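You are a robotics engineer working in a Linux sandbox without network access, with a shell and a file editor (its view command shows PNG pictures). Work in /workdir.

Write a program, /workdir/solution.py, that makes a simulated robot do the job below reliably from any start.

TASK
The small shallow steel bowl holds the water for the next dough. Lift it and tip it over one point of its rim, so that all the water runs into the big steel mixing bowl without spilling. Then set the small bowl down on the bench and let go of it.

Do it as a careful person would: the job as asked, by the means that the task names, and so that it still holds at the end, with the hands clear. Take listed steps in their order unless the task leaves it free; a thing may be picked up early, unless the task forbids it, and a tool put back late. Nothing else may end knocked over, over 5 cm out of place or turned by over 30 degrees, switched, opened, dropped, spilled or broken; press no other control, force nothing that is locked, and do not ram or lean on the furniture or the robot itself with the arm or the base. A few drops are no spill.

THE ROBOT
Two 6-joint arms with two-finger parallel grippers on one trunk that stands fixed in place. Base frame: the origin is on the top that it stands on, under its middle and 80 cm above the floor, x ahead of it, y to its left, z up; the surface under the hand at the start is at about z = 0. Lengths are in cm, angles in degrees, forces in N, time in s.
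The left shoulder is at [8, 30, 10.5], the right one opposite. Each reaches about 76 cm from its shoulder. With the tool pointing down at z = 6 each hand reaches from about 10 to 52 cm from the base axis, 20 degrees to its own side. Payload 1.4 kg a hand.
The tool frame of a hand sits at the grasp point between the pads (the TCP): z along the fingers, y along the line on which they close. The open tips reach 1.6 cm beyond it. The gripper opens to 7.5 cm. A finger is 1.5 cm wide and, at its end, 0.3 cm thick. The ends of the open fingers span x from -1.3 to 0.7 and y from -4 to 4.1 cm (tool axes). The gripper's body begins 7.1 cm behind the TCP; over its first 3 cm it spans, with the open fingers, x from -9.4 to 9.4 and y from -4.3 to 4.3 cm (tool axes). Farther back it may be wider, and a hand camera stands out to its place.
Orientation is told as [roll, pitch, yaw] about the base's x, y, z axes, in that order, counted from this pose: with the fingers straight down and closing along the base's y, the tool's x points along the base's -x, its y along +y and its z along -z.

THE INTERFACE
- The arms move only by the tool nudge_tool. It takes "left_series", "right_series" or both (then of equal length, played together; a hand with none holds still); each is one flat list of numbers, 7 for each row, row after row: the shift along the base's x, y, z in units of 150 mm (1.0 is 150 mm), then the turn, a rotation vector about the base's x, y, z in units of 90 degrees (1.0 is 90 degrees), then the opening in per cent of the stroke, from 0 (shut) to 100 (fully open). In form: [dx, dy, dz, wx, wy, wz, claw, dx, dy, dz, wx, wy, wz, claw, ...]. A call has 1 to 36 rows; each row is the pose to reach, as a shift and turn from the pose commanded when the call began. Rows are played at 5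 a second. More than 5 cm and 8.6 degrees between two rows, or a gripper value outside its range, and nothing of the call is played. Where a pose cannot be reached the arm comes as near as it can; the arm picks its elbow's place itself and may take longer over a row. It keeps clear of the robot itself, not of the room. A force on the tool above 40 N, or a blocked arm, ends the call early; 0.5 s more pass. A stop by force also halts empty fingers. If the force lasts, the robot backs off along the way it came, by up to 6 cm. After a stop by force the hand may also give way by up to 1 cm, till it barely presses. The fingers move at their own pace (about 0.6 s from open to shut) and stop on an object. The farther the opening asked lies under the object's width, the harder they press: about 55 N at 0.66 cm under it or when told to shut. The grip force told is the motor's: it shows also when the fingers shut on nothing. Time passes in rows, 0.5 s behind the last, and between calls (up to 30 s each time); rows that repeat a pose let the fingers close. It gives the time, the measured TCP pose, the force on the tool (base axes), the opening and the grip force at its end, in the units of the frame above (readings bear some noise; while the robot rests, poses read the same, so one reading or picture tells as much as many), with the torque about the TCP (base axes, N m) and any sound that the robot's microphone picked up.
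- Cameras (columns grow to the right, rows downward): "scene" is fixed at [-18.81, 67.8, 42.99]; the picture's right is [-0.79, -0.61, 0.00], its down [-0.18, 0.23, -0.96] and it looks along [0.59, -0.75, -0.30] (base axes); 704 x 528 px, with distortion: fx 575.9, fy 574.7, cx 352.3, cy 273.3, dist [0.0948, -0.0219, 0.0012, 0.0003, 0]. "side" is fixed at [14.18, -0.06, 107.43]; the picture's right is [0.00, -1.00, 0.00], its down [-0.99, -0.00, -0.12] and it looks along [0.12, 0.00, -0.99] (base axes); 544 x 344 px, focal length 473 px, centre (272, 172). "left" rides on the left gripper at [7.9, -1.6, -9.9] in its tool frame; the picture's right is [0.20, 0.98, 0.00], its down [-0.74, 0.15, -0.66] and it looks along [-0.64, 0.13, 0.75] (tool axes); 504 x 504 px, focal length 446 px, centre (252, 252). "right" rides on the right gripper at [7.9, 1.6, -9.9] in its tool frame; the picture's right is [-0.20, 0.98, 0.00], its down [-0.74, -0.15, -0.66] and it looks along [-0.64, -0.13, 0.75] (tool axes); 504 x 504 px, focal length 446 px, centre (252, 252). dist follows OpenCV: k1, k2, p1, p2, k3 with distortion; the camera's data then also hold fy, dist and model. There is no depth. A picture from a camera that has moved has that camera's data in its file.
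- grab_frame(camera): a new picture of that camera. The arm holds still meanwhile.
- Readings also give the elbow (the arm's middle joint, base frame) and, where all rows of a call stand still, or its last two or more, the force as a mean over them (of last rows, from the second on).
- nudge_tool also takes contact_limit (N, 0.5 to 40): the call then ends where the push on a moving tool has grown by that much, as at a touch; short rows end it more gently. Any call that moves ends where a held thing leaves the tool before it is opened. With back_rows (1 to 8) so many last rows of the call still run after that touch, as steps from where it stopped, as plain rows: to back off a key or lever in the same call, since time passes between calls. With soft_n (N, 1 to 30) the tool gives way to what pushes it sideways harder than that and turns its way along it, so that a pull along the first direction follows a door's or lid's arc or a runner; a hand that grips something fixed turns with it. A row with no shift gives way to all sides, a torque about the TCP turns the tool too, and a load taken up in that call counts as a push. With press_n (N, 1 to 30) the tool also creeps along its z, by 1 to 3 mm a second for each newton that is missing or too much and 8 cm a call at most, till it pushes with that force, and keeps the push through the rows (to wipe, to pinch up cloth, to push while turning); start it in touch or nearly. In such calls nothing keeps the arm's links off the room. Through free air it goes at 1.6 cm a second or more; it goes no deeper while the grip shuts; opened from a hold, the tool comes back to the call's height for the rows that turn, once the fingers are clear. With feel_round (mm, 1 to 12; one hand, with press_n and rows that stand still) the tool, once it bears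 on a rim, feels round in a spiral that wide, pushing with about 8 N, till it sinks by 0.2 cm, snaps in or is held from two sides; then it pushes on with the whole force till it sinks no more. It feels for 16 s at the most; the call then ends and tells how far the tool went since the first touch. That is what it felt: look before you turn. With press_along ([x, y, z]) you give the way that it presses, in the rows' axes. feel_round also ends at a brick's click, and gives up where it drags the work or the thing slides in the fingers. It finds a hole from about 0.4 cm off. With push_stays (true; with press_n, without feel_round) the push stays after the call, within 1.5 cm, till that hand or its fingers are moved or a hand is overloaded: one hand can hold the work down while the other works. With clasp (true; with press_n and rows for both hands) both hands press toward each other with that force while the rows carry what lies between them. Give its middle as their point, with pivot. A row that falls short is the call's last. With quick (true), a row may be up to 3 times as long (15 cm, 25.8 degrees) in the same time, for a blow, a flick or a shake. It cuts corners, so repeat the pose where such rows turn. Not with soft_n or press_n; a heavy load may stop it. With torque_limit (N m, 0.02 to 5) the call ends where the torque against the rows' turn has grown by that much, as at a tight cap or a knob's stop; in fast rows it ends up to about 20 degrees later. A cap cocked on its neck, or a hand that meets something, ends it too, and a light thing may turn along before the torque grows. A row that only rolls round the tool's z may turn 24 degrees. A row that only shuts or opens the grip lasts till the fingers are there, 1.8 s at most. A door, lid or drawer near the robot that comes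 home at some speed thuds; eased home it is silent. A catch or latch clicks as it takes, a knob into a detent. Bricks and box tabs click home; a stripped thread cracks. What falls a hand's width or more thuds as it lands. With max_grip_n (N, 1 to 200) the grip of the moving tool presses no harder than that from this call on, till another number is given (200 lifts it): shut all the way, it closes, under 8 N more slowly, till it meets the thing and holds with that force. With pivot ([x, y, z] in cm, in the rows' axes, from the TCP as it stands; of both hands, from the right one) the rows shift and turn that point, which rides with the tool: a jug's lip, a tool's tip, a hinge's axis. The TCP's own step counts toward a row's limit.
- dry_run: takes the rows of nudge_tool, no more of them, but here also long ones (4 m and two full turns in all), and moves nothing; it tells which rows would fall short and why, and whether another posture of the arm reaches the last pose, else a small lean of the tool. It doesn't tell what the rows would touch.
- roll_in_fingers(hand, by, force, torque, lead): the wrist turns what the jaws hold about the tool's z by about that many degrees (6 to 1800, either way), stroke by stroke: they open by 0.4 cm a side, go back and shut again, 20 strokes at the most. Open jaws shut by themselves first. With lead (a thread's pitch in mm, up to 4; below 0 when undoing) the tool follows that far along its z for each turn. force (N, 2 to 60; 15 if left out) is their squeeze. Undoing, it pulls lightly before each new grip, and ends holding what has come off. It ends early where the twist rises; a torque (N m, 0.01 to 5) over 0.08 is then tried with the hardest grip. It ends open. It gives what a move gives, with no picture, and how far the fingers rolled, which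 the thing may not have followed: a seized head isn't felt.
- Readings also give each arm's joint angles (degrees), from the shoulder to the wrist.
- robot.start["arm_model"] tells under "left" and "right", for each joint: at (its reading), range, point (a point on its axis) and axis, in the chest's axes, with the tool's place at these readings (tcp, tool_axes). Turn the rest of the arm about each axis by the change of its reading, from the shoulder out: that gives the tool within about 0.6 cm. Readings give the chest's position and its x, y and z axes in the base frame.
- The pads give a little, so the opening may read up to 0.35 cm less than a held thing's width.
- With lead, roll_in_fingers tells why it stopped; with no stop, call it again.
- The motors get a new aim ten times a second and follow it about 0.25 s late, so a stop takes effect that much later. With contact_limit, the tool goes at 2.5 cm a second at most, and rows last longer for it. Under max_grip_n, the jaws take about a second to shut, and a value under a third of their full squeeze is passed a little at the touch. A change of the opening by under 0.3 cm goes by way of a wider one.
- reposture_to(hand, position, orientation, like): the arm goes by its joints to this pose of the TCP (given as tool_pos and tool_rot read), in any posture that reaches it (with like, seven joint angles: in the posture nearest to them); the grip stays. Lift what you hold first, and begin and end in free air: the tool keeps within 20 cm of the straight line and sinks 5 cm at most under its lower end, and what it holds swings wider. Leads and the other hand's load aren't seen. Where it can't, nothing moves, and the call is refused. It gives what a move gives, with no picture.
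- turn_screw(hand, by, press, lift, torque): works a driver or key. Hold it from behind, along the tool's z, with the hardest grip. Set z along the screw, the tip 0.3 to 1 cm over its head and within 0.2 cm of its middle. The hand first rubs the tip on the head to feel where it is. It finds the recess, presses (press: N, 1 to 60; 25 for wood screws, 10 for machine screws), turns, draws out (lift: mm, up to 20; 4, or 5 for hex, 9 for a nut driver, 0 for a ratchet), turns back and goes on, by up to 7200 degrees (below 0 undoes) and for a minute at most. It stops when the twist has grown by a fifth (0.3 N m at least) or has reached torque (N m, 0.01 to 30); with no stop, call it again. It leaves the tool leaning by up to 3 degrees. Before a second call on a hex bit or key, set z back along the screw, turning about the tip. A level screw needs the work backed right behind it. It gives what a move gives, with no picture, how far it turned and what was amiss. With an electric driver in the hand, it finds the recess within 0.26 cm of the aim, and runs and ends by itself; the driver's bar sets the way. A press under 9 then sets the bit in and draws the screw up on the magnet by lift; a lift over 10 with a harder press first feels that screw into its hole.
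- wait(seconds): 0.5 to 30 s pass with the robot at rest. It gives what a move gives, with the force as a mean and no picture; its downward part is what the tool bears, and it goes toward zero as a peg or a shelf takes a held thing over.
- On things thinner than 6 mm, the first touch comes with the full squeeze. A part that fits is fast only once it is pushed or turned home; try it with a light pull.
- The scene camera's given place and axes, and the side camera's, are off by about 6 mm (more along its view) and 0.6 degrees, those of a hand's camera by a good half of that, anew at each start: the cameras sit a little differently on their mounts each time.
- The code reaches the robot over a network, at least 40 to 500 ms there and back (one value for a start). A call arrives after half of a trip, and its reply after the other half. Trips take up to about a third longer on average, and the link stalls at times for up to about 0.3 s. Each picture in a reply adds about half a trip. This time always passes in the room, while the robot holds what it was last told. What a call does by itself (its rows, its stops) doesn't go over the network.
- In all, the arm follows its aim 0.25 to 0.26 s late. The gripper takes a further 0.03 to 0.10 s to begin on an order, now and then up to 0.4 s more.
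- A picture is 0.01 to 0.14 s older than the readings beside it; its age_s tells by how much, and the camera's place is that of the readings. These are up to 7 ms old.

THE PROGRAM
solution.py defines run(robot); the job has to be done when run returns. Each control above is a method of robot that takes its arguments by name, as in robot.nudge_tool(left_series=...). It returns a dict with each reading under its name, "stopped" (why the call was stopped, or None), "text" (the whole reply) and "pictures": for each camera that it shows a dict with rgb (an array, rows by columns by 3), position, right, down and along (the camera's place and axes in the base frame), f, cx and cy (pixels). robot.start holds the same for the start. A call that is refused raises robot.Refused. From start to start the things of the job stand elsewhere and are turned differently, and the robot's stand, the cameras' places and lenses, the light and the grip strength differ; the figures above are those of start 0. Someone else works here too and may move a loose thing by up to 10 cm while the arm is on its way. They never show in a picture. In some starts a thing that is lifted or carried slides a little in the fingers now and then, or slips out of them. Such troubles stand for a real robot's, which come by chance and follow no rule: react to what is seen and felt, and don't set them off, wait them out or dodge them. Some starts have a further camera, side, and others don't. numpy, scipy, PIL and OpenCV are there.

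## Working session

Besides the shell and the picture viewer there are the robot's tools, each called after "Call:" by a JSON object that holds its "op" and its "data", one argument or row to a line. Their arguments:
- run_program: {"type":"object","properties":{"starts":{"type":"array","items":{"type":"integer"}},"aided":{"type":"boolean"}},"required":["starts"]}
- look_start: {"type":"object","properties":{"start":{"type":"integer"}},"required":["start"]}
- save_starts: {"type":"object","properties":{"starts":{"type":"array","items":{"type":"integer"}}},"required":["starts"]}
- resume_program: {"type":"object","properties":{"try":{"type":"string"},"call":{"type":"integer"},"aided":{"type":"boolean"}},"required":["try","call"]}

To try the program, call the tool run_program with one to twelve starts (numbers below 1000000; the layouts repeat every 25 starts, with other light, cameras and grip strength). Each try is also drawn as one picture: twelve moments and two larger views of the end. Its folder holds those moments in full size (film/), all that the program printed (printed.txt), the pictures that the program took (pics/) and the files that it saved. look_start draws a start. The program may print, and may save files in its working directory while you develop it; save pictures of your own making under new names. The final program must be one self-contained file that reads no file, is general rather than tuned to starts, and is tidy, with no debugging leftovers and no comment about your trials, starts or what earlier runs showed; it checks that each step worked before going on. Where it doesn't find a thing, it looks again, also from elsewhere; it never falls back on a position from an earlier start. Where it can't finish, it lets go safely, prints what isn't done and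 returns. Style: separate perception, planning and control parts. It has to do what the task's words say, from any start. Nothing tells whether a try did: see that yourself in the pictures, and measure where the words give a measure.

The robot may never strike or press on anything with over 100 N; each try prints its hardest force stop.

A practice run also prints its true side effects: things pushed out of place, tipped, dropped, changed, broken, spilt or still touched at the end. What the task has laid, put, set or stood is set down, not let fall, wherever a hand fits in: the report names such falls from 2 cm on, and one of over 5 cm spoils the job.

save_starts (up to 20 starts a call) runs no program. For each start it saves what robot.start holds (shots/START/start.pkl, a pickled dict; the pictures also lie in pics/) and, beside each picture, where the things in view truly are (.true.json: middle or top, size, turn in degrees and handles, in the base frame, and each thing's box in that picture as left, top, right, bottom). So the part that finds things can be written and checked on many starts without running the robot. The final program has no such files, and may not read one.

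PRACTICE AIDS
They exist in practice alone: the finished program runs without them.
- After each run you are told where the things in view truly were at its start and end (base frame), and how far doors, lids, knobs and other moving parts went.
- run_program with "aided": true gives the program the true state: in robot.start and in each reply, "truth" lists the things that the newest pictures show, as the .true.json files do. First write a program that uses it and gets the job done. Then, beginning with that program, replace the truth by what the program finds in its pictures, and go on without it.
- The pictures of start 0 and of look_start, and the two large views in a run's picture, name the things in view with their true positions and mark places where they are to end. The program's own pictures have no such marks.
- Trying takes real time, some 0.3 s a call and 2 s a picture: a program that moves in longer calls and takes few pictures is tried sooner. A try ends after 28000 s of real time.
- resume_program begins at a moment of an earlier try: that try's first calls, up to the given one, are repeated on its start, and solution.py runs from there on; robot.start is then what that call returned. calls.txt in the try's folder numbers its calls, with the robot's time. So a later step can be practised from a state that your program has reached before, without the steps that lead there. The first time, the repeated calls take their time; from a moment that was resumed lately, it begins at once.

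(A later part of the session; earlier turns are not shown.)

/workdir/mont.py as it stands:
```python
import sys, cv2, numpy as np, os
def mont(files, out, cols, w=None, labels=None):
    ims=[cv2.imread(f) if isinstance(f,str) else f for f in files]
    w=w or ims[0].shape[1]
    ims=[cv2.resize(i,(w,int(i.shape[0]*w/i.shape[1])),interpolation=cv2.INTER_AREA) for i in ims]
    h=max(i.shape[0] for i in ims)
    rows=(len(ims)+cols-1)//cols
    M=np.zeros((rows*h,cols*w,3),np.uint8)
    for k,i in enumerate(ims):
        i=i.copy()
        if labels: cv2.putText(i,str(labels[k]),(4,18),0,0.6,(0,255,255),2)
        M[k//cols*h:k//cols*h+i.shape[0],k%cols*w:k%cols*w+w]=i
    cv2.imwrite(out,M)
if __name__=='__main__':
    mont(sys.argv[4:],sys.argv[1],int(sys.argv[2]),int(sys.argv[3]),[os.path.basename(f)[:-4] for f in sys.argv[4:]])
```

Call:
{"op": "run_program", "data": {
  "starts": [1,2,3,5,6,8,10,19],
  "aided": true
}}

```text
start 1: the program ran to its end; ended at 96 s after 38 calls; force stops 0; side effects: none; picture: runs/009_start1/film.png
truly, at the start (base frame, cm): small steel bowl middle [38.3, 33.4, 2.1], turned 146.0 degrees; steel mixing bowl middle [22.6, 1.0, 6.3], turned -72.0 degrees; open bag of flour middle [53.0, -33.0, 9.4], turned -98.0 degrees; sponge middle [21.0, -27.0, 1.6]; sunflower oil bottle middle [59.0, 45.0, 13.7], turned -80.0 degrees; dial middle [19.0, 65.0, 4.8], turned to 0.0 degrees (shut 0.0, open 355.0); bread bags box middle [41.0, 72.0, 12.0], turned -94.0 degrees; kitchen timer middle [19.0, 65.0, 1.7], turned -90.0 degrees
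truly, at the end (base frame, cm): small steel bowl middle [38.2, 33.2, 2.1], turned 145.0 degrees; steel mixing bowl middle [22.6, 1.0, 6.3], turned -72.0 degrees; open bag of flour middle [53.0, -33.0, 9.4], turned -98.0 degrees; sponge middle [21.0, -27.0, 1.6]; sunflower oil bottle middle [59.0, 45.0, 13.7], turned -80.0 degrees
truly, parts that move: dial turns from 0 (shut) to 355 (open) degrees: 0 at the start, 0 to 0 on the way, 0 at the end
8
      [13 t31] [33.52, 31.97, 3.89] gap 0.43 F [1.6, 0.3, 0.2]  
      [14 t34] [33.13, 31.89, 7.28] gap 0.43 F [0.2, -0.3, -2.5]  
      [15 pic left] [('small', [37.9, 33.2, 5.4], 1), ('steel', [22.6, 1.0, 6.3], 0)]
  held 0.49 shift [0.1  0.   0.11] rot [-0.59  1.62 -0.9 ]
      [16 t39] [38.74, 28.32, 20.33] gap 0.43 F [-2.7, 1.9, -4.1]  
      [17 pic left] [('small', [40.3, 33.4, 19.1], 4), ('steel', [22.6, 1.0, 6.3], 0)]
  held 0.38 shift [-0.02  0.    0.2 ] rot [-1.55  0.85  1.86]
  Pour(spot=array([24.08,  1.24,  0.  ]), heading=np.float64(-180.3236409833643), swivel=np.float64(60.0), lip_side=np.float64(0.0))
      [19 t46] [13.31, 1.92, 19.86] gap 0.43 F [0.8, -1.8, -0.3]  
      [20 pic left] [('small', [19.2, 2.0, 18.2], 5), ('steel', [22.6, 1.0, 6.3], 0)]
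  held 0.48 shift [0.1  0.   0.11] rot [-0.71  1.67 -0.65]
      [21 pic side] [('small', [19.2, 2.0, 18.2], 5), ('steel', [22.6, 1.0, 6.3], 0)]
  survey side mixing bowl rim [22.68  0.72 11.76] [-0.  0.  1.] 0.95
      [22 t56] [24.82, 2.41, 25.14] gap 0.39 F [2.7, -2.2, -0.4]  
      [23 t59] [24.82, 2.42, 25.13] gap 0.39 F [1.9, -1.0, 0.0]  
      [24 pic left] [('small', [24.8, 0.1, 19.2], 96), ('steel', [22.6, 1.0, 6.3], 0)]
  held 0.47 shift [0.08 0.   0.11] rot [-0.77  2.04 -0.91]
      [25 t67] [13.17, 1.82, 20.31] gap 0.39 F [1.3, -1.4, 0.5]  
      [26 pic left] [('small', [19.0, 2.0, 18.5], 4), ('steel', [22.6, 1.0, 6.3], 0)]
  held 0.48 shift [0.09 0.   0.1 ] rot [-0.67  2.08 -0.89]
      [27 t69] [13.49, 1.68, 20.36] gap 0.39 F [-0.7, -1.7, 0.4]  
      [28 t74] [38.41, 28.22, 20.45] gap 0.39 F [-1.9, 0.1, -2.4]  
      [29 t78] [33.64, 32.11, 7.25] gap 0.39 F [-2.1, -1.3, -1.4]  
      [30 pic left] [('small', [38.4, 33.4, 5.3], 1), ('steel', [22.6, 1.0, 6.3], 0)]
  held 0.5 shift [-0.06  0.    0.13] rot [-0.35  1.13 -1.36]
      [31 t81] [33.44, 31.82, 3.91] gap 0.39 F [0.5, 1.8, 2.6]  
      [32 t86] [33.48, 31.8, 3.84] gap 2.85 F [2.1, 0.6, 0.2]  
      [33 t88] [32.52, 31.44, 7.1] gap 2.85 F [-1.4, -0.7, -2.3]  
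      [34 t90] [35.02, 33.32, 10.95] gap 2.85 F [-2.7, 0.0, -2.7]  
      [35 pic left] [('small', [38.2, 33.2, 2.1], 0), ('steel', [22.6, 1.0, 6.3], 0)]
  standing small bowl rim [38.36 33.02  3.99] [0.01 0.   1.  ] 0.78
      [36 t95] [36.16, 29.98, 33.15] gap 2.85 F [-0.9, 0.9, -1.5]  
Done
      [37 pic side] [('small', [38.2, 33.2, 2.1], 0), ('steel', [22.6, 1.0, 6.3], 0)]
      [38 pic scene] [('small', [38.2, 33.2, 2.1], 0), ('steel', [22.6, 1.0, 6.3], 0)]

start 2: the program ran to its end; ended at 87 s after 38 calls; force stops 0; side effects: none; picture: runs/009_start2/film.png
truly, at the start (base frame, cm): small steel bowl middle [20.3, 18.5, 2.1], turned -14.0 degrees; steel mixing bowl middle [31.0, -15.2, 6.3], turned 160.0 degrees; sunflower oil bottle middle [59.0, 30.0, 13.7], turned -80.0 degrees; open bag of flour middle [53.0, -48.0, 9.4], turned -98.0 degrees; sponge middle [21.0, -42.0, 1.6]; bread bags box middle [41.0, 57.0, 12.0], turned -94.0 degrees; dial middle [19.0, 50.0, 4.8], turned to 0.0 degrees (shut 0.0, open 355.0); kitchen timer middle [19.0, 50.0, 1.7], turned -90.0 degrees
truly, at the end (base frame, cm): small steel bowl middle [20.7, 18.6, 2.1], turned -16.0 degrees; steel mixing bowl middle [31.0, -15.2, 6.3], turned 160.0 degrees; sponge middle [21.0, -42.0, 1.6]; open bag of flour middle [53.0, -48.0, 9.4], turned -98.0 degrees; sunflower oil bottle middle [59.0, 30.0, 13.7], turned -80.0 degrees; bread bags box middle [41.0, 57.0, 12.0], turned -94.0 degrees; dial middle [19.0, 50.0, 4.8], turned to 0.0 degrees (shut 0.0, open 355.0); kitchen timer middle [19.0, 50.0, 1.7], turned -90.0 degrees
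truly, parts that move: dial turns from 0 (shut) to 355 (open) degrees: 0 at the start, 0 to 0 on the way, 0 at the end
 -0.2, 0.1]  
      [14 t31] [17.8, 15.11, 6.73] gap 0.44 F [-0.1, -0.4, -2.2]  
      [15 pic left] [('small', [20.4, 18.4, 5.5], 1), ('steel', [31.0, -15.2, 6.3], 0)]
  held 0.5 shift [ 0.1  -0.    0.02] rot [-0.99  0.2  -0.54]
      [16 t36] [26.95, 8.42, 20.31] gap 0.44 F [-1.5, 2.2, -3.3]  
      [17 pic left] [('small', [29.5, 11.4, 19.3], 1), ('steel', [31.0, -15.2, 6.3], 0)]
  held 0.43 shift [ 0.07 -0.   -0.01] rot [-1.04  0.24 -0.61]
  Pour(spot=array([ 32.15, -14.35,   0.  ]), heading=np.float64(-181.1625875762098), swivel=np.float64(30.0), lip_side=np.float64(20.0))
      [19 t41] [21.87, -15.4, 20.38] gap 0.44 F [-0.1, 3.9, -2.7]  
      [20 pic left] [('small', [26.0, -16.6, 19.2], 4), ('steel', [31.0, -15.2, 6.3], 0)]
  held 0.45 shift [-0.03 -0.    0.08] rot [-0.6  -0.86 -0.65]
      [21 pic side] [('small', [26.0, -16.6, 19.2], 4), ('steel', [31.0, -15.2, 6.3], 0)]
  survey side mixing bowl rim [ 30.83 -15.06  13.04] [-0.  0.  1.] 0.95
      [22 t51] [31.59, -12.12, 24.77] gap 0.41 F [1.3, -0.6, 0.4]  
      [23 t54] [31.58, -12.11, 24.74] gap 0.41 F [0.0, -0.5, 0.6]  
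      [24 pic left] [('small', [30.5, -15.9, 20.8], 97), ('steel', [31.0, -15.2, 6.3], 0)]
  held 0.42 shift [ 0.07 -0.   -0.01] rot [-0.67  0.44 -1.35]
      [25 t61] [21.72, -15.62, 20.19] gap 0.41 F [1.5, -7.5, 2.9]  
      [26 pic left] [('small', [25.8, -16.9, 18.8], 4), ('steel', [31.0, -15.2, 6.3], 0)]
  held 0.44 shift [ 0.08 -0.    0.01] rot [-0.98  0.33 -0.46]
      [27 t64] [21.76, -15.64, 20.31] gap 0.41 F [0.5, -2.7, 0.7]  
      [28 t67] [27.18, 8.15, 20.59] gap 0.41 F [0.3, -3.8, 1.1]  
      [29 t70] [17.73, 15.28, 6.75] gap 0.41 F [1.6, -2.1, -0.2]  
      [30 pic left] [('small', [20.3, 18.6, 5.6], 0), ('steel', [31.0, -15.2, 6.3], 0)]
  held 0.49 shift [ 0.1  -0.    0.02] rot [-1.14  0.34 -0.26]
      [31 t74] [17.85, 15.22, 3.17] gap 0.41 F [-1.3, -0.7, 5.1]  
      [32 t78] [17.95, 15.3, 3.1] gap 2.78 F [0.5, 1.8, -1.0]  
      [33 t80] [17.31, 14.31, 6.33] gap 2.78 F [-0.4, 1.9, -0.8]  
      [34 t82] [18.22, 17.22, 10.27] gap 2.78 F [-2.0, 1.9, -2.6]  
      [35 pic left] [('small', [20.7, 18.6, 2.1], 0), ('steel', [31.0, -15.2, 6.3], 0)]
  standing small bowl rim [20.94 19.51  3.63] [0.01 0.   1.  ] 0.78
      [36 t86] [35.82, 30.05, 32.87] gap 2.78 F [-1.2, -0.2, -2.8]  
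Done
      [37 pic side] [('small', [20.7, 18.6, 2.1], 0), ('steel', [31.0, -15.2, 6.3], 0)]
      [38 pic scene] [('small', [20.7, 18.6, 2.1], 0), ('steel', [31.0, -15.2, 6.3], 0)]

start 3: the program ran to its end; ended at 89 s after 36 calls; force stops 0; side effects: none; picture: runs/009_start3/film.png
truly, at the start (base frame, cm): small steel bowl middle [30.6, 29.1, 2.1], turned 13.0 degrees; steel mixing bowl middle [27.5, -7.0, 6.3], turned 151.0 degrees; open bag of flour middle [53.0, -43.0, 9.4], turned -98.0 degrees; sunflower oil bottle middle [59.0, 35.0, 13.7], turned -80.0 degrees; sponge middle [21.0, -37.0, 1.6]; lid middle [59.0, 35.0, 26.8], turned -80.0 degrees; bread bags box middle [41.0, 62.0, 12.0], turned -94.0 degrees; dial middle [19.0, 55.0, 4.8], turned to 0.0 degrees (shut 0.0, open 355.0)
truly, at the end (base frame, cm): small steel bowl middle [33.8, 29.3, 2.1], turned -46.0 degrees; steel mixing bowl middle [27.5, -7.0, 6.3], turned 151.0 degrees; sponge middle [21.0, -37.0, 1.6]; open bag of flour middle [53.0, -43.0, 9.4], turned -98.0 degrees; lid middle [59.0, 35.0, 26.8], turned -80.0 degrees; sunflower oil bottle middle [59.0, 35.0, 13.7], turned -80.0 degrees; bread bags box middle [41.0, 62.0, 12.0], turned -94.0 degrees; dial middle [19.0, 55.0, 4.8], turned to 0.0 degrees (shut 0.0, open 355.0); kitchen timer middle [19.0, 55.0, 1.7], turned -90.0 degrees
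truly, parts that move: dial turns from 0 (shut) to 355 (open) degrees: 0 at the start, 0 to 0 on the way, 0 at the end
 0.56 shift [ 0.11 -0.    0.06] rot [-0.67  0.29  0.63]
      [16 t47] [28.3, 26.02, 20.26] gap 0.29 F [0.6, -0.8, 0.0]  
      [17 pic left] [('small', [31.6, 29.4, 18.9], 2), ('steel', [27.5, -7.0, 6.3], 0)]
  held 0.42 shift [ 0.07  0.   -0.53] rot [-0.22  0.14 -0.08]
  Pour(spot=array([28.57, -6.72,  0.  ]), heading=np.float64(-180.40147106052433), swivel=np.float64(60.0), lip_side=np.float64(20.0))
      [19 t54] [17.95, -7.9, 20.93] gap 0.29 F [-0.3, 3.8, -3.3]  
      [20 pic left] [('small', [22.1, -8.8, 19.0], 2), ('steel', [27.5, -7.0, 6.3], 0)]
  held 0.45 shift [ 0.08 -0.   -0.5 ] rot [ 0.24 -0.18 -0.49]
      [21 pic side] [('small', [22.1, -8.8, 19.0], 2), ('steel', [27.5, -7.0, 6.3], 0)]
  survey side mixing bowl rim [27.41 -7.67 13.11] [-0. -0.  1.] 0.90
      [22 t62] [27.04, -4.57, 24.43] gap 0.28 F [1.8, -1.7, -0.1]  
      [23 t65] [27.03, -4.56, 24.42] gap 0.28 F [1.6, -1.9, -0.2]  
      [24 pic left] [('small', [27.2, -7.7, 20.2], 95), ('steel', [27.5, -7.0, 6.3], 0)]
  held 0.56 shift [ 0.06  0.   -0.97] rot [-1.56  0.66  0.87]
      [25 t72] [17.93, -8.06, 21.49] gap 0.26 F [0.7, -3.6, 1.9]  
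      [26 pic left] [('small', [22.3, -9.0, 18.3], 2), ('steel', [27.5, -7.0, 6.3], 0)]
  held 0.44 shift [ 0.1 -0.  -1.5] rot [-3.   -1.38  0.27]
      [27 t74] [17.77, -8.15, 21.68] gap 0.26 F [1.4, -4.2, 3.0]  
      [28 t79] [28.43, 25.42, 22.04] gap 0.02 F [0.2, -1.0, 0.5]  ['heard: thud']
      [29 t79] [28.44, 25.41, 22.04] gap 0.02 F [-0.7, -0.7, -0.8] stopped in row 1 (left hand): the held thing left the tool; the commanded pose is now the measured one ['stopped in row 1 (left hand): the held thing left the tool; the commanded pose is now the measured one']
Trouble: the left arm was stopped (stopped in row 1 (left hand): the held thing left the tool; the commanded pose is now the measured one).
      [30 t83] [28.43, 25.38, 22.03] gap 2.81 F [-0.9, 0.3, 0.5]  
      [31 pic left] [('small', [33.8, 29.3, 2.1], 0), ('steel', [27.5, -7.0, 6.3], 0)]
  standing small bowl None
      [32 t87] [35.93, 30.21, 32.88] gap 2.81 F [-2.1, 0.1, -3.1]  
      [33 pic side] [('small', [33.8, 29.3, 2.1], 0), ('steel', [27.5, -7.0, 6.3], 0)]
  survey side small bowl rim [33.81 28.39  4.82] [-0. -0.  1.] 1.00
      [34 t88] [36.02, 29.93, 32.99] gap 2.81 F [-1.0, 0.8, -2.3]  
Done
      [35 pic side] [('small', [33.8, 29.3, 2.1], 0), ('steel', [27.5, -7.0, 6.3], 0)]
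      [36 pic scene] [('small', [33.8, 29.3, 2.1], 0), ('steel', [27.5, -7.0, 6.3], 0)]

start 5: the program ran to its end; ended at 92 s after 40 calls; force stops 0; side effects: none; picture: runs/009_start5/film.png
truly, at the start (base frame, cm): small steel bowl middle [35.0, 29.0, 2.1], turned 19.0 degrees; steel mixing bowl middle [29.4, -5.1, 6.3], turned 22.0 degrees; open bag of flour middle [53.0, -38.0, 9.4], turned -98.0 degrees; sunflower oil bottle middle [59.0, 40.0, 13.7], turned -80.0 degrees; sponge middle [21.0, -32.0, 1.6]
truly, at the end (base frame, cm): small steel bowl middle [35.3, 29.1, 2.1], turned 18.0 degrees; steel mixing bowl middle [29.4, -5.1, 6.3], turned 22.0 degrees; sponge middle [21.0, -32.0, 1.6]; open bag of flour middle [53.0, -38.0, 9.4], turned -98.0 degrees; sunflower oil bottle middle [59.0, 40.0, 13.7], turned -80.0 degrees
3
      [15 t32] [32.15, 24.76, 3.51] gap 0.28 F [-1.3, 1.5, 0.1]  
      [16 t35] [32.14, 24.87, 6.89] gap 0.28 F [0.3, -0.3, -2.3]  
      [17 pic left] [('small', [35.0, 28.9, 5.4], 1), ('steel', [29.4, -5.1, 6.3], 0)]
  held 0.49 shift [0.1 0.  0.2] rot [-0.43  0.28  0.25]
      [18 t39] [32.4, 25.41, 20.08] gap 0.28 F [-2.6, -0.1, -4.2]  
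      [19 pic left] [('small', [35.7, 28.9, 18.6], 0), ('steel', [29.4, -5.1, 6.3], 0)]
  held 0.44 shift [0.1  0.   0.18] rot [-0.35  0.26 -0.04]
  Pour(spot=array([30.22, -4.51,  0.  ]), heading=np.float64(-191.99260412942198), swivel=np.float64(60.0), lip_side=np.float64(20.0))
      [21 t46] [19.86, -3.56, 20.25] gap 0.28 F [0.8, -1.5, 0.3]  
      [22 pic left] [('small', [24.8, -4.5, 18.6], 1), ('steel', [29.4, -5.1, 6.3], 0)]
  held 0.47 shift [0.1  0.   0.21] rot [-0.62  0.22  0.69]
      [23 pic side] [('small', [24.8, -4.5, 18.6], 1), ('steel', [29.4, -5.1, 6.3], 0)]
  survey side mixing bowl rim [28.91 -5.22 12.94] [-0.  0.  1.] 0.85
      [24 t55] [29.04, -2.91, 24.62] gap 0.23 F [1.1, -0.7, 0.5]  
      [25 t59] [29.04, -2.9, 24.6] gap 0.23 F [-0.6, -1.2, 0.3]  
      [26 pic left] [('small', [30.2, -5.5, 19.8], 98), ('steel', [29.4, -5.1, 6.3], 0)]
  held 0.43 shift [-0.01  0.    0.11] rot [ 0.11  0.42 -0.84]
      [27 t66] [19.59, -3.71, 20.22] gap 0.23 F [0.2, -2.6, 1.1]  
      [28 pic left] [('small', [24.6, -4.6, 18.5], 1), ('steel', [29.4, -5.1, 6.3], 0)]
  held 0.45 shift [0.1 0.  0.2] rot [-0.5   0.32  0.71]
      [29 t69] [19.92, -3.9, 20.23] gap 0.24 F [0.1, -1.7, 1.4]  
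      [30 t73] [32.59, 25.22, 20.26] gap 0.24 F [1.0, -1.6, 0.5]  
      [31 t75] [32.04, 24.88, 6.9] gap 0.24 F [0.3, -0.1, 1.6]  
      [32 pic left] [('small', [35.0, 29.0, 5.4], 0), ('steel', [29.4, -5.1, 6.3], 0)]
  held 0.53 shift [0.1 0.  0.2] rot [-0.37  0.24  0.51]
      [33 t79] [32.37, 24.94, 3.5] gap 0.24 F [-0.2, 0.6, 2.0]  
      [34 t83] [32.48, 24.97, 3.52] gap 2.82 F [0.7, -0.2, 0.4]  
      [35 t85] [31.95, 24.02, 6.72] gap 2.82 F [0.9, 0.3, -2.6]  
      [36 t87] [32.44, 26.76, 10.78] gap 2.82 F [-2.8, 0.3, -2.8]  
      [37 pic left] [('small', [35.3, 29.1, 2.1], 0), ('steel', [29.4, -5.1, 6.3], 0)]
  standing small bowl rim [35.48 29.17  3.71] [ 0. -0.  1.] 0.76
      [38 t91] [36.02, 30.24, 32.73] gap 2.82 F [0.6, -0.6, -0.5]  
Done
      [39 pic side] [('small', [35.3, 29.1, 2.1], 0), ('steel', [29.4, -5.1, 6.3], 0)]
      [40 pic scene] [('small', [35.3, 29.1, 2.1], 0), ('steel', [29.4, -5.1, 6.3], 0)]

start 6: the program ran to its end; ended at 90 s after 40 calls; force stops 0; side effects: none; picture: runs/009_start6/film.png
truly, at the start (base frame, cm): small steel bowl middle [27.4, 21.5, 2.1], turned -115.0 degrees; steel mixing bowl middle [22.4, -5.9, 6.3], turned -97.0 degrees; open bag of flour middle [53.0, -43.0, 9.4], turned -98.0 degrees; sunflower oil bottle middle [59.0, 35.0, 13.7], turned -80.0 degrees; sponge middle [21.0, -37.0, 1.6]; bread bags box middle [41.0, 62.0, 12.0], turned -94.0 degrees; kitchen timer middle [19.0, 55.0, 1.7], turned -90.0 degrees
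truly, at the end (base frame, cm): small steel bowl middle [27.5, 21.3, 2.1], turned -118.0 degrees; steel mixing bowl middle [22.4, -5.9, 6.3], turned -97.0 degrees; sponge middle [21.0, -37.0, 1.6]; open bag of flour middle [53.0, -43.0, 9.4], turned -98.0 degrees; sunflower oil bottle middle [59.0, 35.0, 13.7], turned -80.0 degrees
[22.22, 22.3, 3.84] gap 0.38 F [1.2, 1.5, -0.5]  
      [16 t34] [22.19, 22.46, 7.21] gap 0.38 F [-2.0, -1.6, -3.2]  
      [17 pic left] [('small', [27.2, 21.4, 5.5], 2), ('steel', [22.4, -5.9, 6.3], 0)]
  held 0.52 shift [0.08 0.   0.14] rot [-0.14  1.97 -0.9 ]
      [18 t38] [25.38, 17.89, 20.24] gap 0.38 F [-0.5, 0.8, -3.6]  
      [19 pic left] [('small', [30.3, 20.4, 18.6], 3), ('steel', [22.4, -5.9, 6.3], 0)]
  held 0.55 shift [0.12 0.   0.13] rot [-0.25  2.2  -1.13]
  Pour(spot=array([24.22, -5.76,  0.  ]), heading=np.float64(-170.05542839710566), swivel=np.float64(30.0), lip_side=np.float64(20.0))
      [21 t44] [14.56, -9.01, 20.4] gap 0.38 F [-0.2, 3.2, -4.3]  
      [22 pic left] [('small', [20.5, -7.8, 18.5], 5), ('steel', [22.4, -5.9, 6.3], 0)]
  held 0.5 shift [-0.03  0.    0.17] rot [ 0.12  1.24 -1.54]
      [23 pic side] [('small', [20.5, -7.8, 18.5], 5), ('steel', [22.4, -5.9, 6.3], 0)]
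  survey side mixing bowl rim [23.08 -6.71 12.94] [0. 0. 1.] 0.87
      [24 t54] [23.38, -3.72, 24.57] gap 0.33 F [-0.8, 0.6, 1.9]  
      [25 t57] [23.38, -3.72, 24.55] gap 0.33 F [-0.3, 0.0, 0.6]  
      [26 pic left] [('small', [24.9, -6.3, 18.7], 94), ('steel', [22.4, -5.9, 6.3], 0)]
  held 0.52 shift [0.08 0.   0.1 ] rot [-0.42  3.09 -1.2 ]
      [27 t64] [14.09, -9.01, 20.51] gap 0.32 F [0.5, -0.3, 0.4]  
      [28 pic left] [('small', [20.0, -7.9, 18.4], 3), ('steel', [22.4, -5.9, 6.3], 0)]
  held 0.45 shift [-0.02  0.    0.18] rot [ 0.18  1.83 -1.93]
      [29 t66] [14.4, -9.06, 20.02] gap 0.32 F [0.3, -3.9, 1.6]  
      [30 t70] [25.37, 17.86, 20.2] gap 0.32 F [0.1, -0.5, 0.2]  
      [31 t72] [22.14, 22.51, 7.15] gap 0.32 F [-0.4, -2.4, -2.7]  
      [32 pic left] [('small', [27.2, 21.6, 5.4], 1), ('steel', [22.4, -5.9, 6.3], 0)]
  held 0.55 shift [0.14 0.   0.15] rot [-0.34  2.76 -1.11]
      [33 t76] [22.46, 22.33, 3.85] gap 0.32 F [-1.2, -0.4, -0.6]  
      [34 t80] [22.55, 22.19, 3.88] gap 2.79 F [-1.2, 0.1, -1.4]  
      [35 t82] [21.38, 22.26, 7.31] gap 2.79 F [1.0, 0.0, -2.2]  
      [36 t83] [24.49, 22.84, 11.1] gap 2.79 F [-0.2, 1.4, -2.4]  
      [37 pic left] [('small', [27.5, 21.3, 2.1], 0), ('steel', [22.4, -5.9, 6.3], 0)]
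  standing small bowl rim [27.48 20.82  4.08] [0.   0.01 1.  ] 0.83
      [38 t90] [35.9, 30.17, 32.86] gap 2.79 F [-0.7, -1.8, -3.1]  
Done
      [39 pic side] [('small', [27.5, 21.3, 2.1], 0), ('steel', [22.4, -5.9, 6.3], 0)]
      [40 pic scene] [('small', [27.5, 21.3, 2.1], 0), ('steel', [22.4, -5.9, 6.3], 0)]

start 8: the program ran to its end; ended at 81 s after 40 calls; force stops 0; side effects: none; picture: runs/009_start8/film.png
truly, at the start (base frame, cm): small steel bowl middle [31.5, 25.8, 2.1], turned -52.0 degrees; steel mixing bowl middle [34.4, -0.4, 6.3], turned 154.0 degrees; open bag of flour middle [53.0, -43.0, 9.4], turned -98.0 degrees; sunflower oil bottle middle [59.0, 35.0, 13.7], turned -80.0 degrees; sponge middle [21.0, -37.0, 1.6]; lid middle [59.0, 35.0, 26.8], turned -80.0 degrees; bread bags box middle [41.0, 62.0, 12.0], turned -94.0 degrees
truly, at the end (base frame, cm): small steel bowl middle [31.8, 25.7, 2.1], turned -50.0 degrees; steel mixing bowl middle [34.4, -0.4, 6.3], turned 154.0 degrees; sponge middle [21.0, -37.0, 1.6]; open bag of flour middle [53.0, -43.0, 9.4], turned -98.0 degrees; lid middle [59.0, 35.0, 26.8], turned -80.0 degrees; sunflower oil bottle middle [59.0, 35.0, 13.7], turned -80.0 degrees; bread bags box middle [41.0, 62.0, 12.0], turned -94.0 degrees
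truly, parts that move: dial turns from 0 (shut) to 355 (open) degrees: 0 at the start, 0 to 0 on the way, 0 at the end
30.48, 2.98] gap 0.38 F [1.4, -0.1, 0.3]  
      [16 t30] [29.25, 30.48, 6.08] gap 0.38 F [0.0, -0.2, -3.7]  
      [17 pic left] [('small', [31.3, 26.0, 5.1], 2), ('steel', [34.4, -0.4, 6.3], 0)]
  held 0.5 shift [ 0.07 -0.    0.12] rot [ 1.55 -0.42 -0.65]
      [18 t34] [28.76, 30.01, 20.2] gap 0.38 F [0.7, -1.1, -0.8]  
      [19 pic left] [('small', [31.6, 25.8, 19.3], 0), ('steel', [34.4, -0.4, 6.3], 0)]
  held 0.45 shift [ 0.11 -0.    0.14] rot [ 1.66 -0.49 -0.62]
  Pour(spot=array([32.95, -1.12,  0.  ]), heading=np.float64(57.91010010168511), swivel=np.float64(-30.0), lip_side=np.float64(-20.0))
      [21 t39] [39.99, 6.81, 20.28] gap 0.38 F [-0.5, -0.3, -0.8]  
      [22 pic left] [('small', [37.6, 2.1, 19.3], 1), ('steel', [34.4, -0.4, 6.3], 0)]
  held 0.47 shift [ 0.07 -0.    0.11] rot [ 1.6  -0.43 -0.46]
      [23 pic side] [('small', [37.6, 2.1, 19.3], 1), ('steel', [34.4, -0.4, 6.3], 0)]
  survey side mixing bowl rim [34.27 -0.42 13.05] [-0. -0.  1.] 0.91
      [24 t48] [31.3, 0.34, 24.6] gap 0.33 F [0.2, 0.7, 1.3]  
      [25 t51] [31.29, 0.34, 24.58] gap 0.33 F [0.3, 0.2, 0.9]  
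      [26 pic left] [('small', [33.1, -1.4, 20.9], 101), ('steel', [34.4, -0.4, 6.3], 0)]
  held 0.45 shift [ 0.12 -0.    0.13] rot [ 1.37 -0.87  0.21]
      [27 t58] [39.64, 6.95, 20.28] gap 0.34 F [2.6, -2.4, 0.9]  
      [28 pic left] [('small', [37.0, 2.2, 19.2], 2), ('steel', [34.4, -0.4, 6.3], 0)]
  held 0.47 shift [ 0.1  -0.    0.11] rot [ 1.42 -0.4  -0.34]
      [29 t60] [39.66, 6.76, 20.38] gap 0.34 F [-4.4, 1.1, -2.8]  
      [30 t64] [28.94, 29.62, 20.24] gap 0.34 F [1.2, -0.4, 1.6]  
      [31 t66] [29.35, 30.36, 6.31] gap 0.34 F [-0.4, -0.6, 1.2]  
      [32 pic left] [('small', [31.5, 25.9, 5.4], 0), ('steel', [34.4, -0.4, 6.3], 0)]
  held 0.51 shift [ 0.09 -0.    0.14] rot [ 1.51 -0.65 -0.72]
      [33 t69] [29.75, 30.28, 2.91] gap 0.34 F [-0.1, -0.3, 2.5]  
      [34 t73] [29.84, 30.25, 2.84] gap 2.78 F [-0.3, -0.6, 0.2]  
      [35 t75] [29.55, 31.37, 6.08] gap 2.78 F [0.5, 0.5, -3.4]  
      [36 t76] [29.34, 28.39, 9.99] gap 2.78 F [-2.2, -0.4, -1.6]  
      [37 pic left] [('small', [31.8, 25.7, 2.1], 0), ('steel', [34.4, -0.4, 6.3], 0)]
  standing small bowl rim [31.81 25.48  3.34] [0.   0.01 1.  ] 0.72
      [38 t80] [35.85, 29.72, 32.89] gap 2.78 F [-1.5, -0.1, -2.7]  
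Done
      [39 pic side] [('small', [31.8, 25.7, 2.1], 0), ('steel', [34.4, -0.4, 6.3], 0)]
      [40 pic scene] [('small', [31.8, 25.7, 2.1], 0), ('steel', [34.4, -0.4, 6.3], 0)]

start 10: the program ran to its end; ended at 84 s after 38 calls; force stops 0; side effects: none; picture: runs/009_start10/film.png
truly, at the start (base frame, cm): small steel bowl middle [21.2, 34.9, 2.1], turned -177.0 degrees; steel mixing bowl middle [22.9, -2.8, 6.3], turned -103.0 degrees; open bag of flour middle [53.0, -33.0, 9.4], turned -98.0 degrees; sponge middle [21.0, -27.0, 1.6]; sunflower oil bottle middle [59.0, 45.0, 13.7], turned -80.0 degrees; dial middle [19.0, 65.0, 4.8], turned to 0.0 degrees (shut 0.0, open 355.0); bread bags box middle [41.0, 72.0, 12.0], turned -94.0 degrees
truly, at the end (base frame, cm): small steel bowl middle [21.3, 35.1, 2.1], turned -179.0 degrees; steel mixing bowl middle [22.9, -2.8, 6.3], turned -103.0 degrees; open bag of flour middle [53.0, -33.0, 9.4], turned -98.0 degrees; sponge middle [21.0, -27.0, 1.6]; sunflower oil bottle middle [59.0, 45.0, 13.7], turned -80.0 degrees
truly, parts that move: dial turns from 0 (shut) to 355 (open) degrees: 0 at the start, 0 to 0 on the way, 0 at the end
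3.41, 30.23, 3.55] gap 0.28 F [0.2, -0.5, 0.3]  
      [14 t29] [23.52, 29.93, 6.98] gap 0.28 F [-2.0, 1.8, -3.7]  
      [15 pic left] [('small', [21.5, 34.6, 5.4], 1), ('steel', [22.9, -2.8, 6.3], 0)]
  held 0.51 shift [ 0.09 -0.    0.11] rot [-0.94  0.19  0.15]
      [16 t33] [35.72, 34.49, 20.22] gap 0.25 F [-1.2, -1.2, -2.3]  
      [17 pic left] [('small', [34.2, 39.3, 18.4], 2), ('steel', [22.9, -2.8, 6.3], 0)]
  held 0.58 shift [ 0.08  0.   -0.23] rot [1.25 0.3  0.07]
  Pour(spot=array([23.9 , -1.67,  0.  ]), heading=np.float64(-167.81826690042925), swivel=np.float64(30.0), lip_side=np.float64(20.0))
      [19 t41] [14.1, -5.21, 20.63] gap 0.23 F [-0.8, 4.0, -4.6]  
      [20 pic left] [('small', [19.3, -4.0, 17.3], 1), ('steel', [22.9, -2.8, 6.3], 0)]
  held 0.55 shift [ 0.13 -0.   -1.12] rot [ 3.32 -0.59  0.05]
      [21 pic side] [('small', [19.3, -4.0, 17.3], 1), ('steel', [22.9, -2.8, 6.3], 0)]
  survey side mixing bowl rim [22.78 -2.68 12.12] [0. 0. 1.] 0.94
      [22 t50] [23.36, 1.61, 24.74] gap 0.17 F [0.2, 0.6, 0.5]  
      [23 t53] [23.37, 1.61, 24.73] gap 0.17 F [0.1, -0.2, -0.3]  
      [24 pic left] [('small', [23.3, -2.2, 19.7], 98), ('steel', [22.9, -2.8, 6.3], 0)]
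  held 0.59 shift [ 0.13  0.   -1.1 ] rot [ 3.12 -0.12  0.49]
      [25 t59] [13.7, -5.61, 21.58] gap 0.17 F [1.2, -1.2, 0.8]  
      [26 pic left] [('small', [18.8, -4.4, 18.2], 2), ('steel', [22.9, -2.8, 6.3], 0)]
  held 0.58 shift [ 0.12 -0.   -1.13] rot [ 3.2  -0.13  0.08]
      [27 t61] [13.77, -5.52, 21.49] gap 0.17 F [0.4, 0.0, 0.8]  
      [28 t67] [36.15, 34.19, 21.29] gap 0.17 F [4.6, -1.2, 1.5]  
      [29 t70] [23.52, 30.04, 8.16] gap 0.17 F [1.2, -1.3, 0.6]  
      [30 pic left] [('small', [21.4, 35.2, 5.4], 0), ('steel', [22.9, -2.8, 6.3], 0)]
  held 0.65 shift [ 0.14 -0.   -1.1 ] rot [ 3.12 -0.27  0.3 ]
      [31 t72] [23.4, 29.9, 4.76] gap 0.17 F [-1.6, 0.6, 2.8]  
      [32 t76] [23.46, 30.05, 4.71] gap 2.77 F [-2.1, 0.7, -1.8]  
      [33 t78] [23.89, 29.03, 7.97] gap 2.77 F [-0.9, 1.7, -0.9]  
      [34 t79] [21.9, 31.7, 10.64] gap 2.77 F [1.7, -1.9, 1.2]  
      [35 pic left] [('small', [21.3, 35.1, 2.1], 0), ('steel', [22.9, -2.8, 6.3], 0)]
  standing small bowl rim [21.38 35.12  3.81] [-0.    0.01  1.  ] 0.74
      [36 t83] [35.9, 29.97, 32.88] gap 2.77 F [1.6, 0.5, 1.3]  
Done
      [37 pic side] [('small', [21.3, 35.1, 2.1], 0), ('steel', [22.9, -2.8, 6.3], 0)]
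      [38 pic scene] [('small', [21.3, 35.1, 2.1], 0), ('steel', [22.9, -2.8, 6.3], 0)]

start 19: the program ran to its end; ended at 77 s after 35 calls; force stops 0; side effects: none; picture: runs/009_start19/film.png
truly, at the start (base frame, cm): small steel bowl middle [24.0, 41.6, 2.1], turned -148.0 degrees; steel mixing bowl middle [26.6, 0.0, 6.3], turned -62.0 degrees; dial middle [19.0, 65.0, 4.8], turned to 0.0 degrees (shut 0.0, open 355.0); kitchen timer middle [19.0, 65.0, 1.7], turned -90.0 degrees; open bag of flour middle [53.0, -33.0, 9.4], turned -98.0 degrees; sponge middle [21.0, -27.0, 1.6]; bread bags box middle [41.0, 72.0, 12.0], turned -94.0 degrees; sunflower oil bottle middle [59.0, 45.0, 13.7], turned -80.0 degrees
truly, at the end (base frame, cm): small steel bowl middle [19.2, 41.9, 2.2], turned -2.0 degrees; steel mixing bowl middle [26.6, 0.0, 6.3], turned -62.0 degrees; open bag of flour middle [53.0, -33.0, 9.4], turned -98.0 degrees; sponge middle [21.0, -27.0, 1.6]; dial middle [19.0, 65.0, 4.8], turned to 0.0 degrees (shut 0.0, open 355.0); kitchen timer middle [19.0, 65.0, 1.7], turned -90.0 degrees; sunflower oil bottle middle [59.0, 45.0, 13.7], turned -80.0 degrees; bread bags box middle [41.0, 72.0, 12.0], turned -94.0 degrees; lid middle [59.0, 45.0, 26.8], turned -80.0 degrees
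truly, parts that move: dial turns from 0 (shut) to 355 (open) degrees: 0 at the start, 0 to 0 on the way, 0 at the end
 24.58] gap 0.35 F [-0.3, -0.9, 1.0]  
      [27 pic left] [('small', [27.9, 0.9, 20.6], 98), ('steel', [26.6, 0.0, 6.3], 0)]
  held 0.44 shift [ 0.05 -0.    0.1 ] rot [ 0.65  3.11 -1.67]
      [28 t65] [19.11, -3.55, 20.32] gap 0.32 F [0.3, 2.1, -2.7]  
      [29 pic left] [('small', [23.2, -2.0, 18.9], 2), ('steel', [26.6, 0.0, 6.3], 0)]
  held 0.4 shift [ 0.04 -0.    0.12] rot [ 0.72  2.9  -1.33]
      [30 t67] [19.32, -3.34, 20.21] gap 0.32 F [-0.3, 3.9, -2.8]  
      [31 t73] [28.74, 39.28, 20.34] gap 0.33 F [1.2, 0.5, -1.2]  
      [32 t75] [27.05, 37.98, 6.73] gap 0.0 F [-0.5, -0.3, 1.3]  
Trouble: the small bowl is not in the fingers.
      [33 t76] [27.05, 37.99, 6.74] gap 0.0 F [1.0, 0.1, 0.6] stopped in row 1 (left hand): the held thing left the tool; the commanded pose is now the measured one ['stopped in row 1 (left hand): the held thing left the tool; the commanded pose is now the measured one']
Traceback (most recent call last):
  File "solution.py", line 954, in run
    job.go_on()
    ~~~~~~~~~^^
  File "solution.py", line 944, in go_on
    self.let_go()
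    ~~~~~~~~~~~^^
  File "solution.py", line 926, in let_go
    self.set_down()
    ~~~~~~~~~~~~~^^
  File "solution.py", line 910, in set_down
    self.look_in_hand()
    ~~~~~~~~~~~~~~~~~^^
  File "solution.py", line 829, in look_in_hand
    raise Trouble("the small bowl is not in the fingers")
<run_path>.Trouble: the small bowl is not in the fingers

During handling of the above exception, another exception occurred:

Traceback (most recent call last):
  File "solution.py", line 987, in run
    try: _run(spy)
         ~~~~^^^^^
  File "solution.py", line 959, in run
    job.let_go()
    ~~~~~~~~~~^^
  File "solution.py", line 928, in let_go
    self.withdraw()
    ~~~~~~~~~~~~~^^
  File "solution.py", line 917, in withdraw
    hand.work_fingers(SHUTTING[::-2])
    ~~~~~~~~~~~~~~~~~^^^^^^^^^^^^^^^^
  File "solution.py", line 716, in work_fingers
    self.play([self.pose] * len(openings), openings)
    ~~~~~~~~~^^^^^^^^^^^^^^^^^^^^^^^^^^^^^^^^^^^^^^^
  File "solution.py", line 690, in play
    raise Trouble(f"the {self.name} arm was stopped ({self.reading['stopped']})")
<run_path>.Trouble: the left arm was stopped (stopped in row 1 (left hand): the held thing left the tool; the commanded pose is now the measured one)

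      [34 pic side] [('small', [19.2, 41.9, 2.2], 3), ('steel', [26.6, 0.0, 6.3], 0)]
      [35 pic scene] [('small', [18.9, 41.9, 2.3], 5), ('steel', [26.6, 0.0, 6.3], 0)]
```

```bash
cd /workdir && cut -c1-200 runs/009_start19/printed.txt | head -58; cut -c1-200 runs/009_start3/printed.txt | head -32; cat runs/009_start19/calls.txt | cut -c1-200 | tail -12
```

```text
      [1 t2] [15.85, 53.94, 13.52] gap 7.48 F [1.3, 0.0, -0.2]  
      [2 t4] [15.85, 53.94, 13.52] gap 7.48 F [-0.6, 0.3, 0.7]  
      [3 t9] [35.94, 29.97, 32.87] gap 5.29 F [-1.3, 0.7, -2.3]  
      [4 pic left] [('small', [24.0, 41.6, 2.1], 0), ('steel', [26.6, 0.0, 6.3], 0)]
  mount [  7.78  -1.58 -10.  ] 0.94
      [5 pic side] [('small', [24.0, 41.6, 2.1], 0), ('steel', [26.6, 0.0, 6.3], 0)]
  survey side mixing bowl rim [27.39  0.5  12.26] [ 0. -0.  1.] 1.00
      [6 pic side] [('small', [24.0, 41.6, 2.1], 0), ('steel', [26.6, 0.0, 6.3], 0)]
  survey side small bowl rim [33.79 37.57  3.77] [0. 0. 1.] 0.58
      [7 pic scene] [('small', [24.0, 41.6, 2.1], 0), ('steel', [26.6, 0.0, 6.3], 0)]
  survey scene small bowl rim [22.81 41.73  3.73] [-0. -0.  1.] 1.00
  Grip(side=-1, lean=30.0, heading=np.float64(-47.67657419600002))
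      [8 t16] [24.14, 38.64, 11.1] gap 3.01 F [0.1, 0.2, 0.6]  
      [9 pic left] [('small', [24.0, 41.6, 2.1], 0), ('steel', [26.6, 0.0, 6.3], 0)]
  standing small bowl rim [23.5  41.33  3.65] [0.06 0.03 1.  ] 0.74
      [10 t19] [27.94, 36.64, 6.77] gap 3.01 F [0.5, 0.4, 2.2]  
      [11 pic left] [('small', [24.0, 41.6, 2.1], 0), ('steel', [26.6, 0.0, 6.3], 0)]
  near rim [24.11 41.9   3.67] [ 0.01 -0.01  1.  ] 0.67 [ 0.15  0.36 -0.04]
  off [-0.5   1.18 -3.48] 1.02
      [12 t21] [27.57, 37.74, 3.23] gap 3.01 F [-0.6, -0.3, 1.3]  
      [13 pic left] [('small', [24.0, 41.6, 2.1], 0), ('steel', [26.6, 0.0, 6.3], 0)]
  near rim [24.01 42.    3.55] [ 0. -0.  1.] 0.54 [-0.14  0.13 -0.01]
  off [-0.27  0.21  0.04] 0.84
      [14 t23] [27.32, 37.99, 3.17] gap 3.01 F [1.7, -1.7, 0.2]  
      [15 pic left] [('small', [24.0, 41.6, 2.1], 0), ('steel', [26.6, 0.0, 6.3], 0)]
  near rim [24.   42.01  3.55] [-0.  0.  1.] 0.57 [-0.01  0.01  0.01]
  off [-0.03 -0.03  0.13] 0.24
      [16 t32] [27.41, 37.96, 3.18] gap 0.45 F [-2.1, 0.1, 0.3]  
      [17 t34] [27.28, 37.93, 6.56] gap 0.45 F [-0.3, 0.1, -3.4]  
      [18 pic left] [('small', [24.1, 41.7, 5.5], 2), ('steel', [26.6, 0.0, 6.3], 0)]
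  held 0.55 shift [ 0.06 -0.    0.12] rot [-0.73  1.89 -1.28]
      [19 t38] [28.43, 39.36, 20.26] gap 0.45 F [-1.7, 0.1, -4.4]  
      [20 pic left] [('small', [26.8, 44.2, 19.1], 1), ('steel', [26.6, 0.0, 6.3], 0)]
  held 0.51 shift [ 0.08 -0.    0.13] rot [-0.84  1.9  -1.1 ]
  Pour(spot=array([28.33,  1.67,  0.  ]), heading=np.float64(-159.05003713695208), swivel=np.float64(30.0), lip_side=np.float64(20.0))
      [22 t46] [19.16, -3.24, 20.24] gap 0.45 F [0.6, 3.6, -3.1]  
      [23 pic left] [('small', [23.2, -1.6, 18.9], 3), ('steel', [26.6, 0.0, 6.3], 0)]
  held 0.42 shift [ 0.06 -0.    0.13] rot [-1.29  2.04 -0.48]
      [24 pic side] [('small', [23.2, -1.6, 18.9], 3), ('steel', [26.6, 0.0, 6.3], 0)]
  survey side mixing bowl rim [27.37  0.51 12.32] [ 0. -0.  1.] 0.89
      [25 t55] [27.05, 3.54, 24.6] gap 0.35 F [-1.0, -0.4, 1.2]  
      [26 t58] [27.06, 3.54, 24.58] gap 0.35 F [-0.3, -0.9, 1.0]  
      [27 pic left] [('small', [27.9, 0.9, 20.6], 98), ('steel', [26.6, 0.0, 6.3], 0)]
  held 0.44 shift [ 0.05 -0.    0.1 ] rot [ 0.65  3.11 -1.67]
      [28 t65] [19.11, -3.55, 20.32] gap 0.32 F [0.3, 2.1, -2.7]  
      [29 pic left] [('small', [23.2, -2.0, 18.9], 2), ('steel', [26.6, 0.0, 6.3], 0)]
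  held 0.4 shift [ 0.04 -0.    0.12] rot [ 0.72  2.9  -1.33]
      [30 t67] [19.32, -3.34, 20.21] gap 0.32 F [-0.3, 3.9, -2.8]  
      [31 t73] [28.74, 39.28, 20.34] gap 0.33 F [1.2, 0.5, -1.2]  
      [32 t75] [27.05, 37.98, 6.73] gap 0.0 F [-0.5, -0.3, 1.3]  
Trouble: the small bowl is not in the fingers.
      [33 t76] [27.05, 37.99, 6.74] gap 0.0 F [1.0, 0.1, 0.6] stopped in row 1 (left hand): the held thing left the tool; the commanded pose is now the measured one ['stopped in row 1 (left hand): the
Traceback (most recent call last):
  File "solution.py", line 954, in run
    job.go_on()
    ~~~~~~~~~^^
  File "solution.py", line 944, in go_on
    self.let_go()
24 46.5 s grab_frame
25 54.8 s nudge_tool
26 58.0 s wait
27 58.1 s grab_frame
28 65.0 s nudge_tool
29 65.1 s grab_frame
30 67.4 s nudge_tool
31 73.1 s nudge_tool
32 75.4 s nudge_tool
33 76.2 s nudge_tool
34 76.4 s grab_frame
35 76.6 s grab_frame
```

View /workdir/runs/009_start19/film.png

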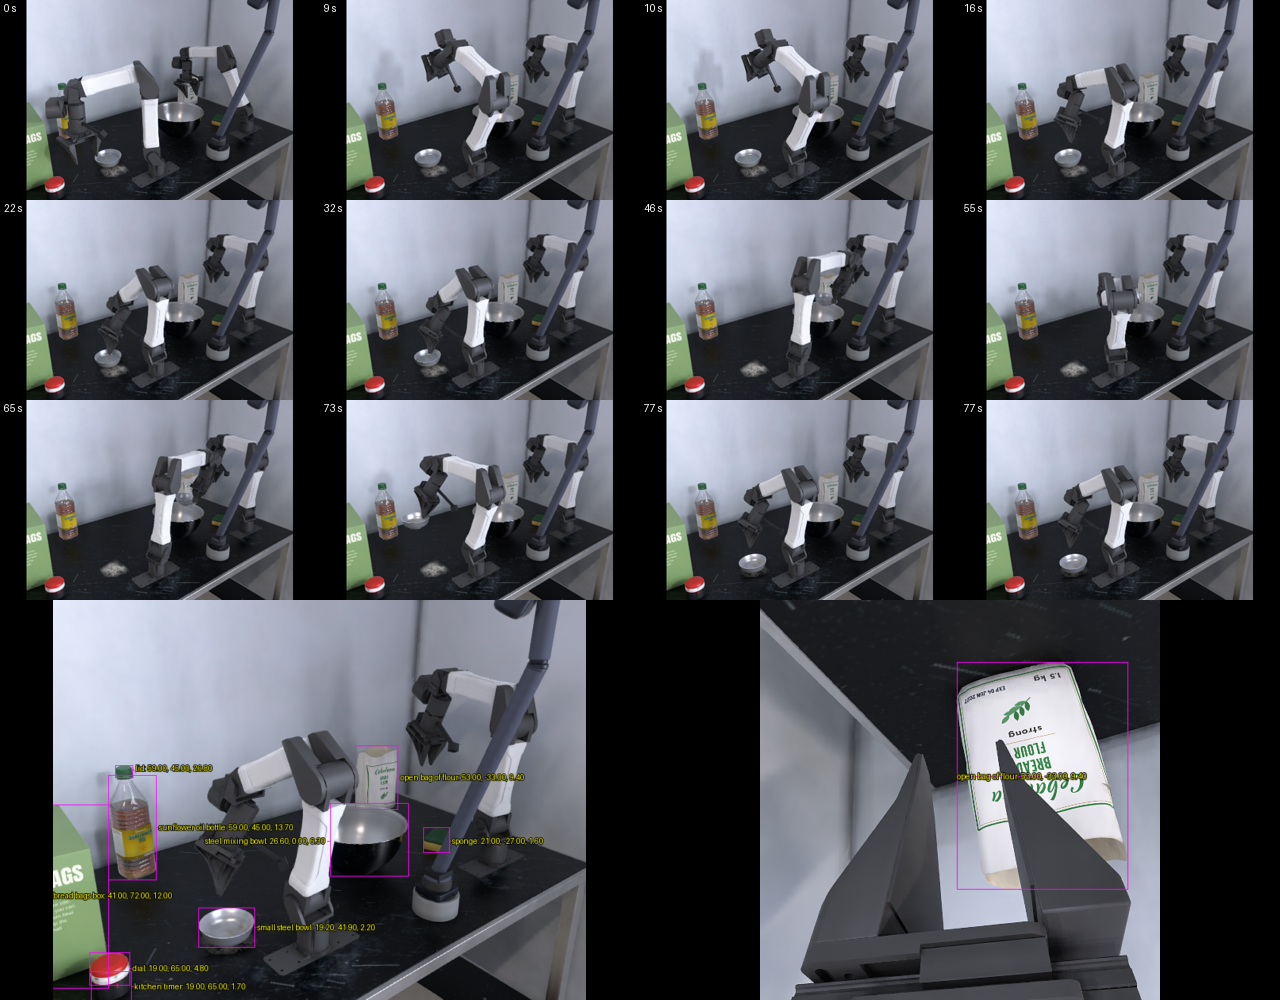

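```bash
cd /workdir && cat > endv.py <<'EOF'
import sys,glob,cv2,numpy as np,os
from mont import mont
# end-of-run check: last overhead picture, and the last hand picture of the standing bowl
ims=[];lab=[]
for run in sys.argv[1:]:
    side=sorted(glob.glob(run+'/pics/*_side.png'));left=sorted(glob.glob(run+'/pics/*_left.png'))
    a=cv2.imread(side[-1])[20:260,90:400];a=cv2.resize(a,(651,504),interpolation=cv2.INTER_CUBIC)
    im=np.hstack([a,cv2.imread(left[-1])])
    im=(255*(im/255.)**0.75).astype(np.uint8)
    ims.append(im);lab.append(os.path.basename(run))
mont(ims,'v/a.png',2,950,labels=lab)
EOF
python3 endv.py runs/008_start{0,7} runs/009_start{1,2,5,6,8,10}
```

```text
(no output)
```

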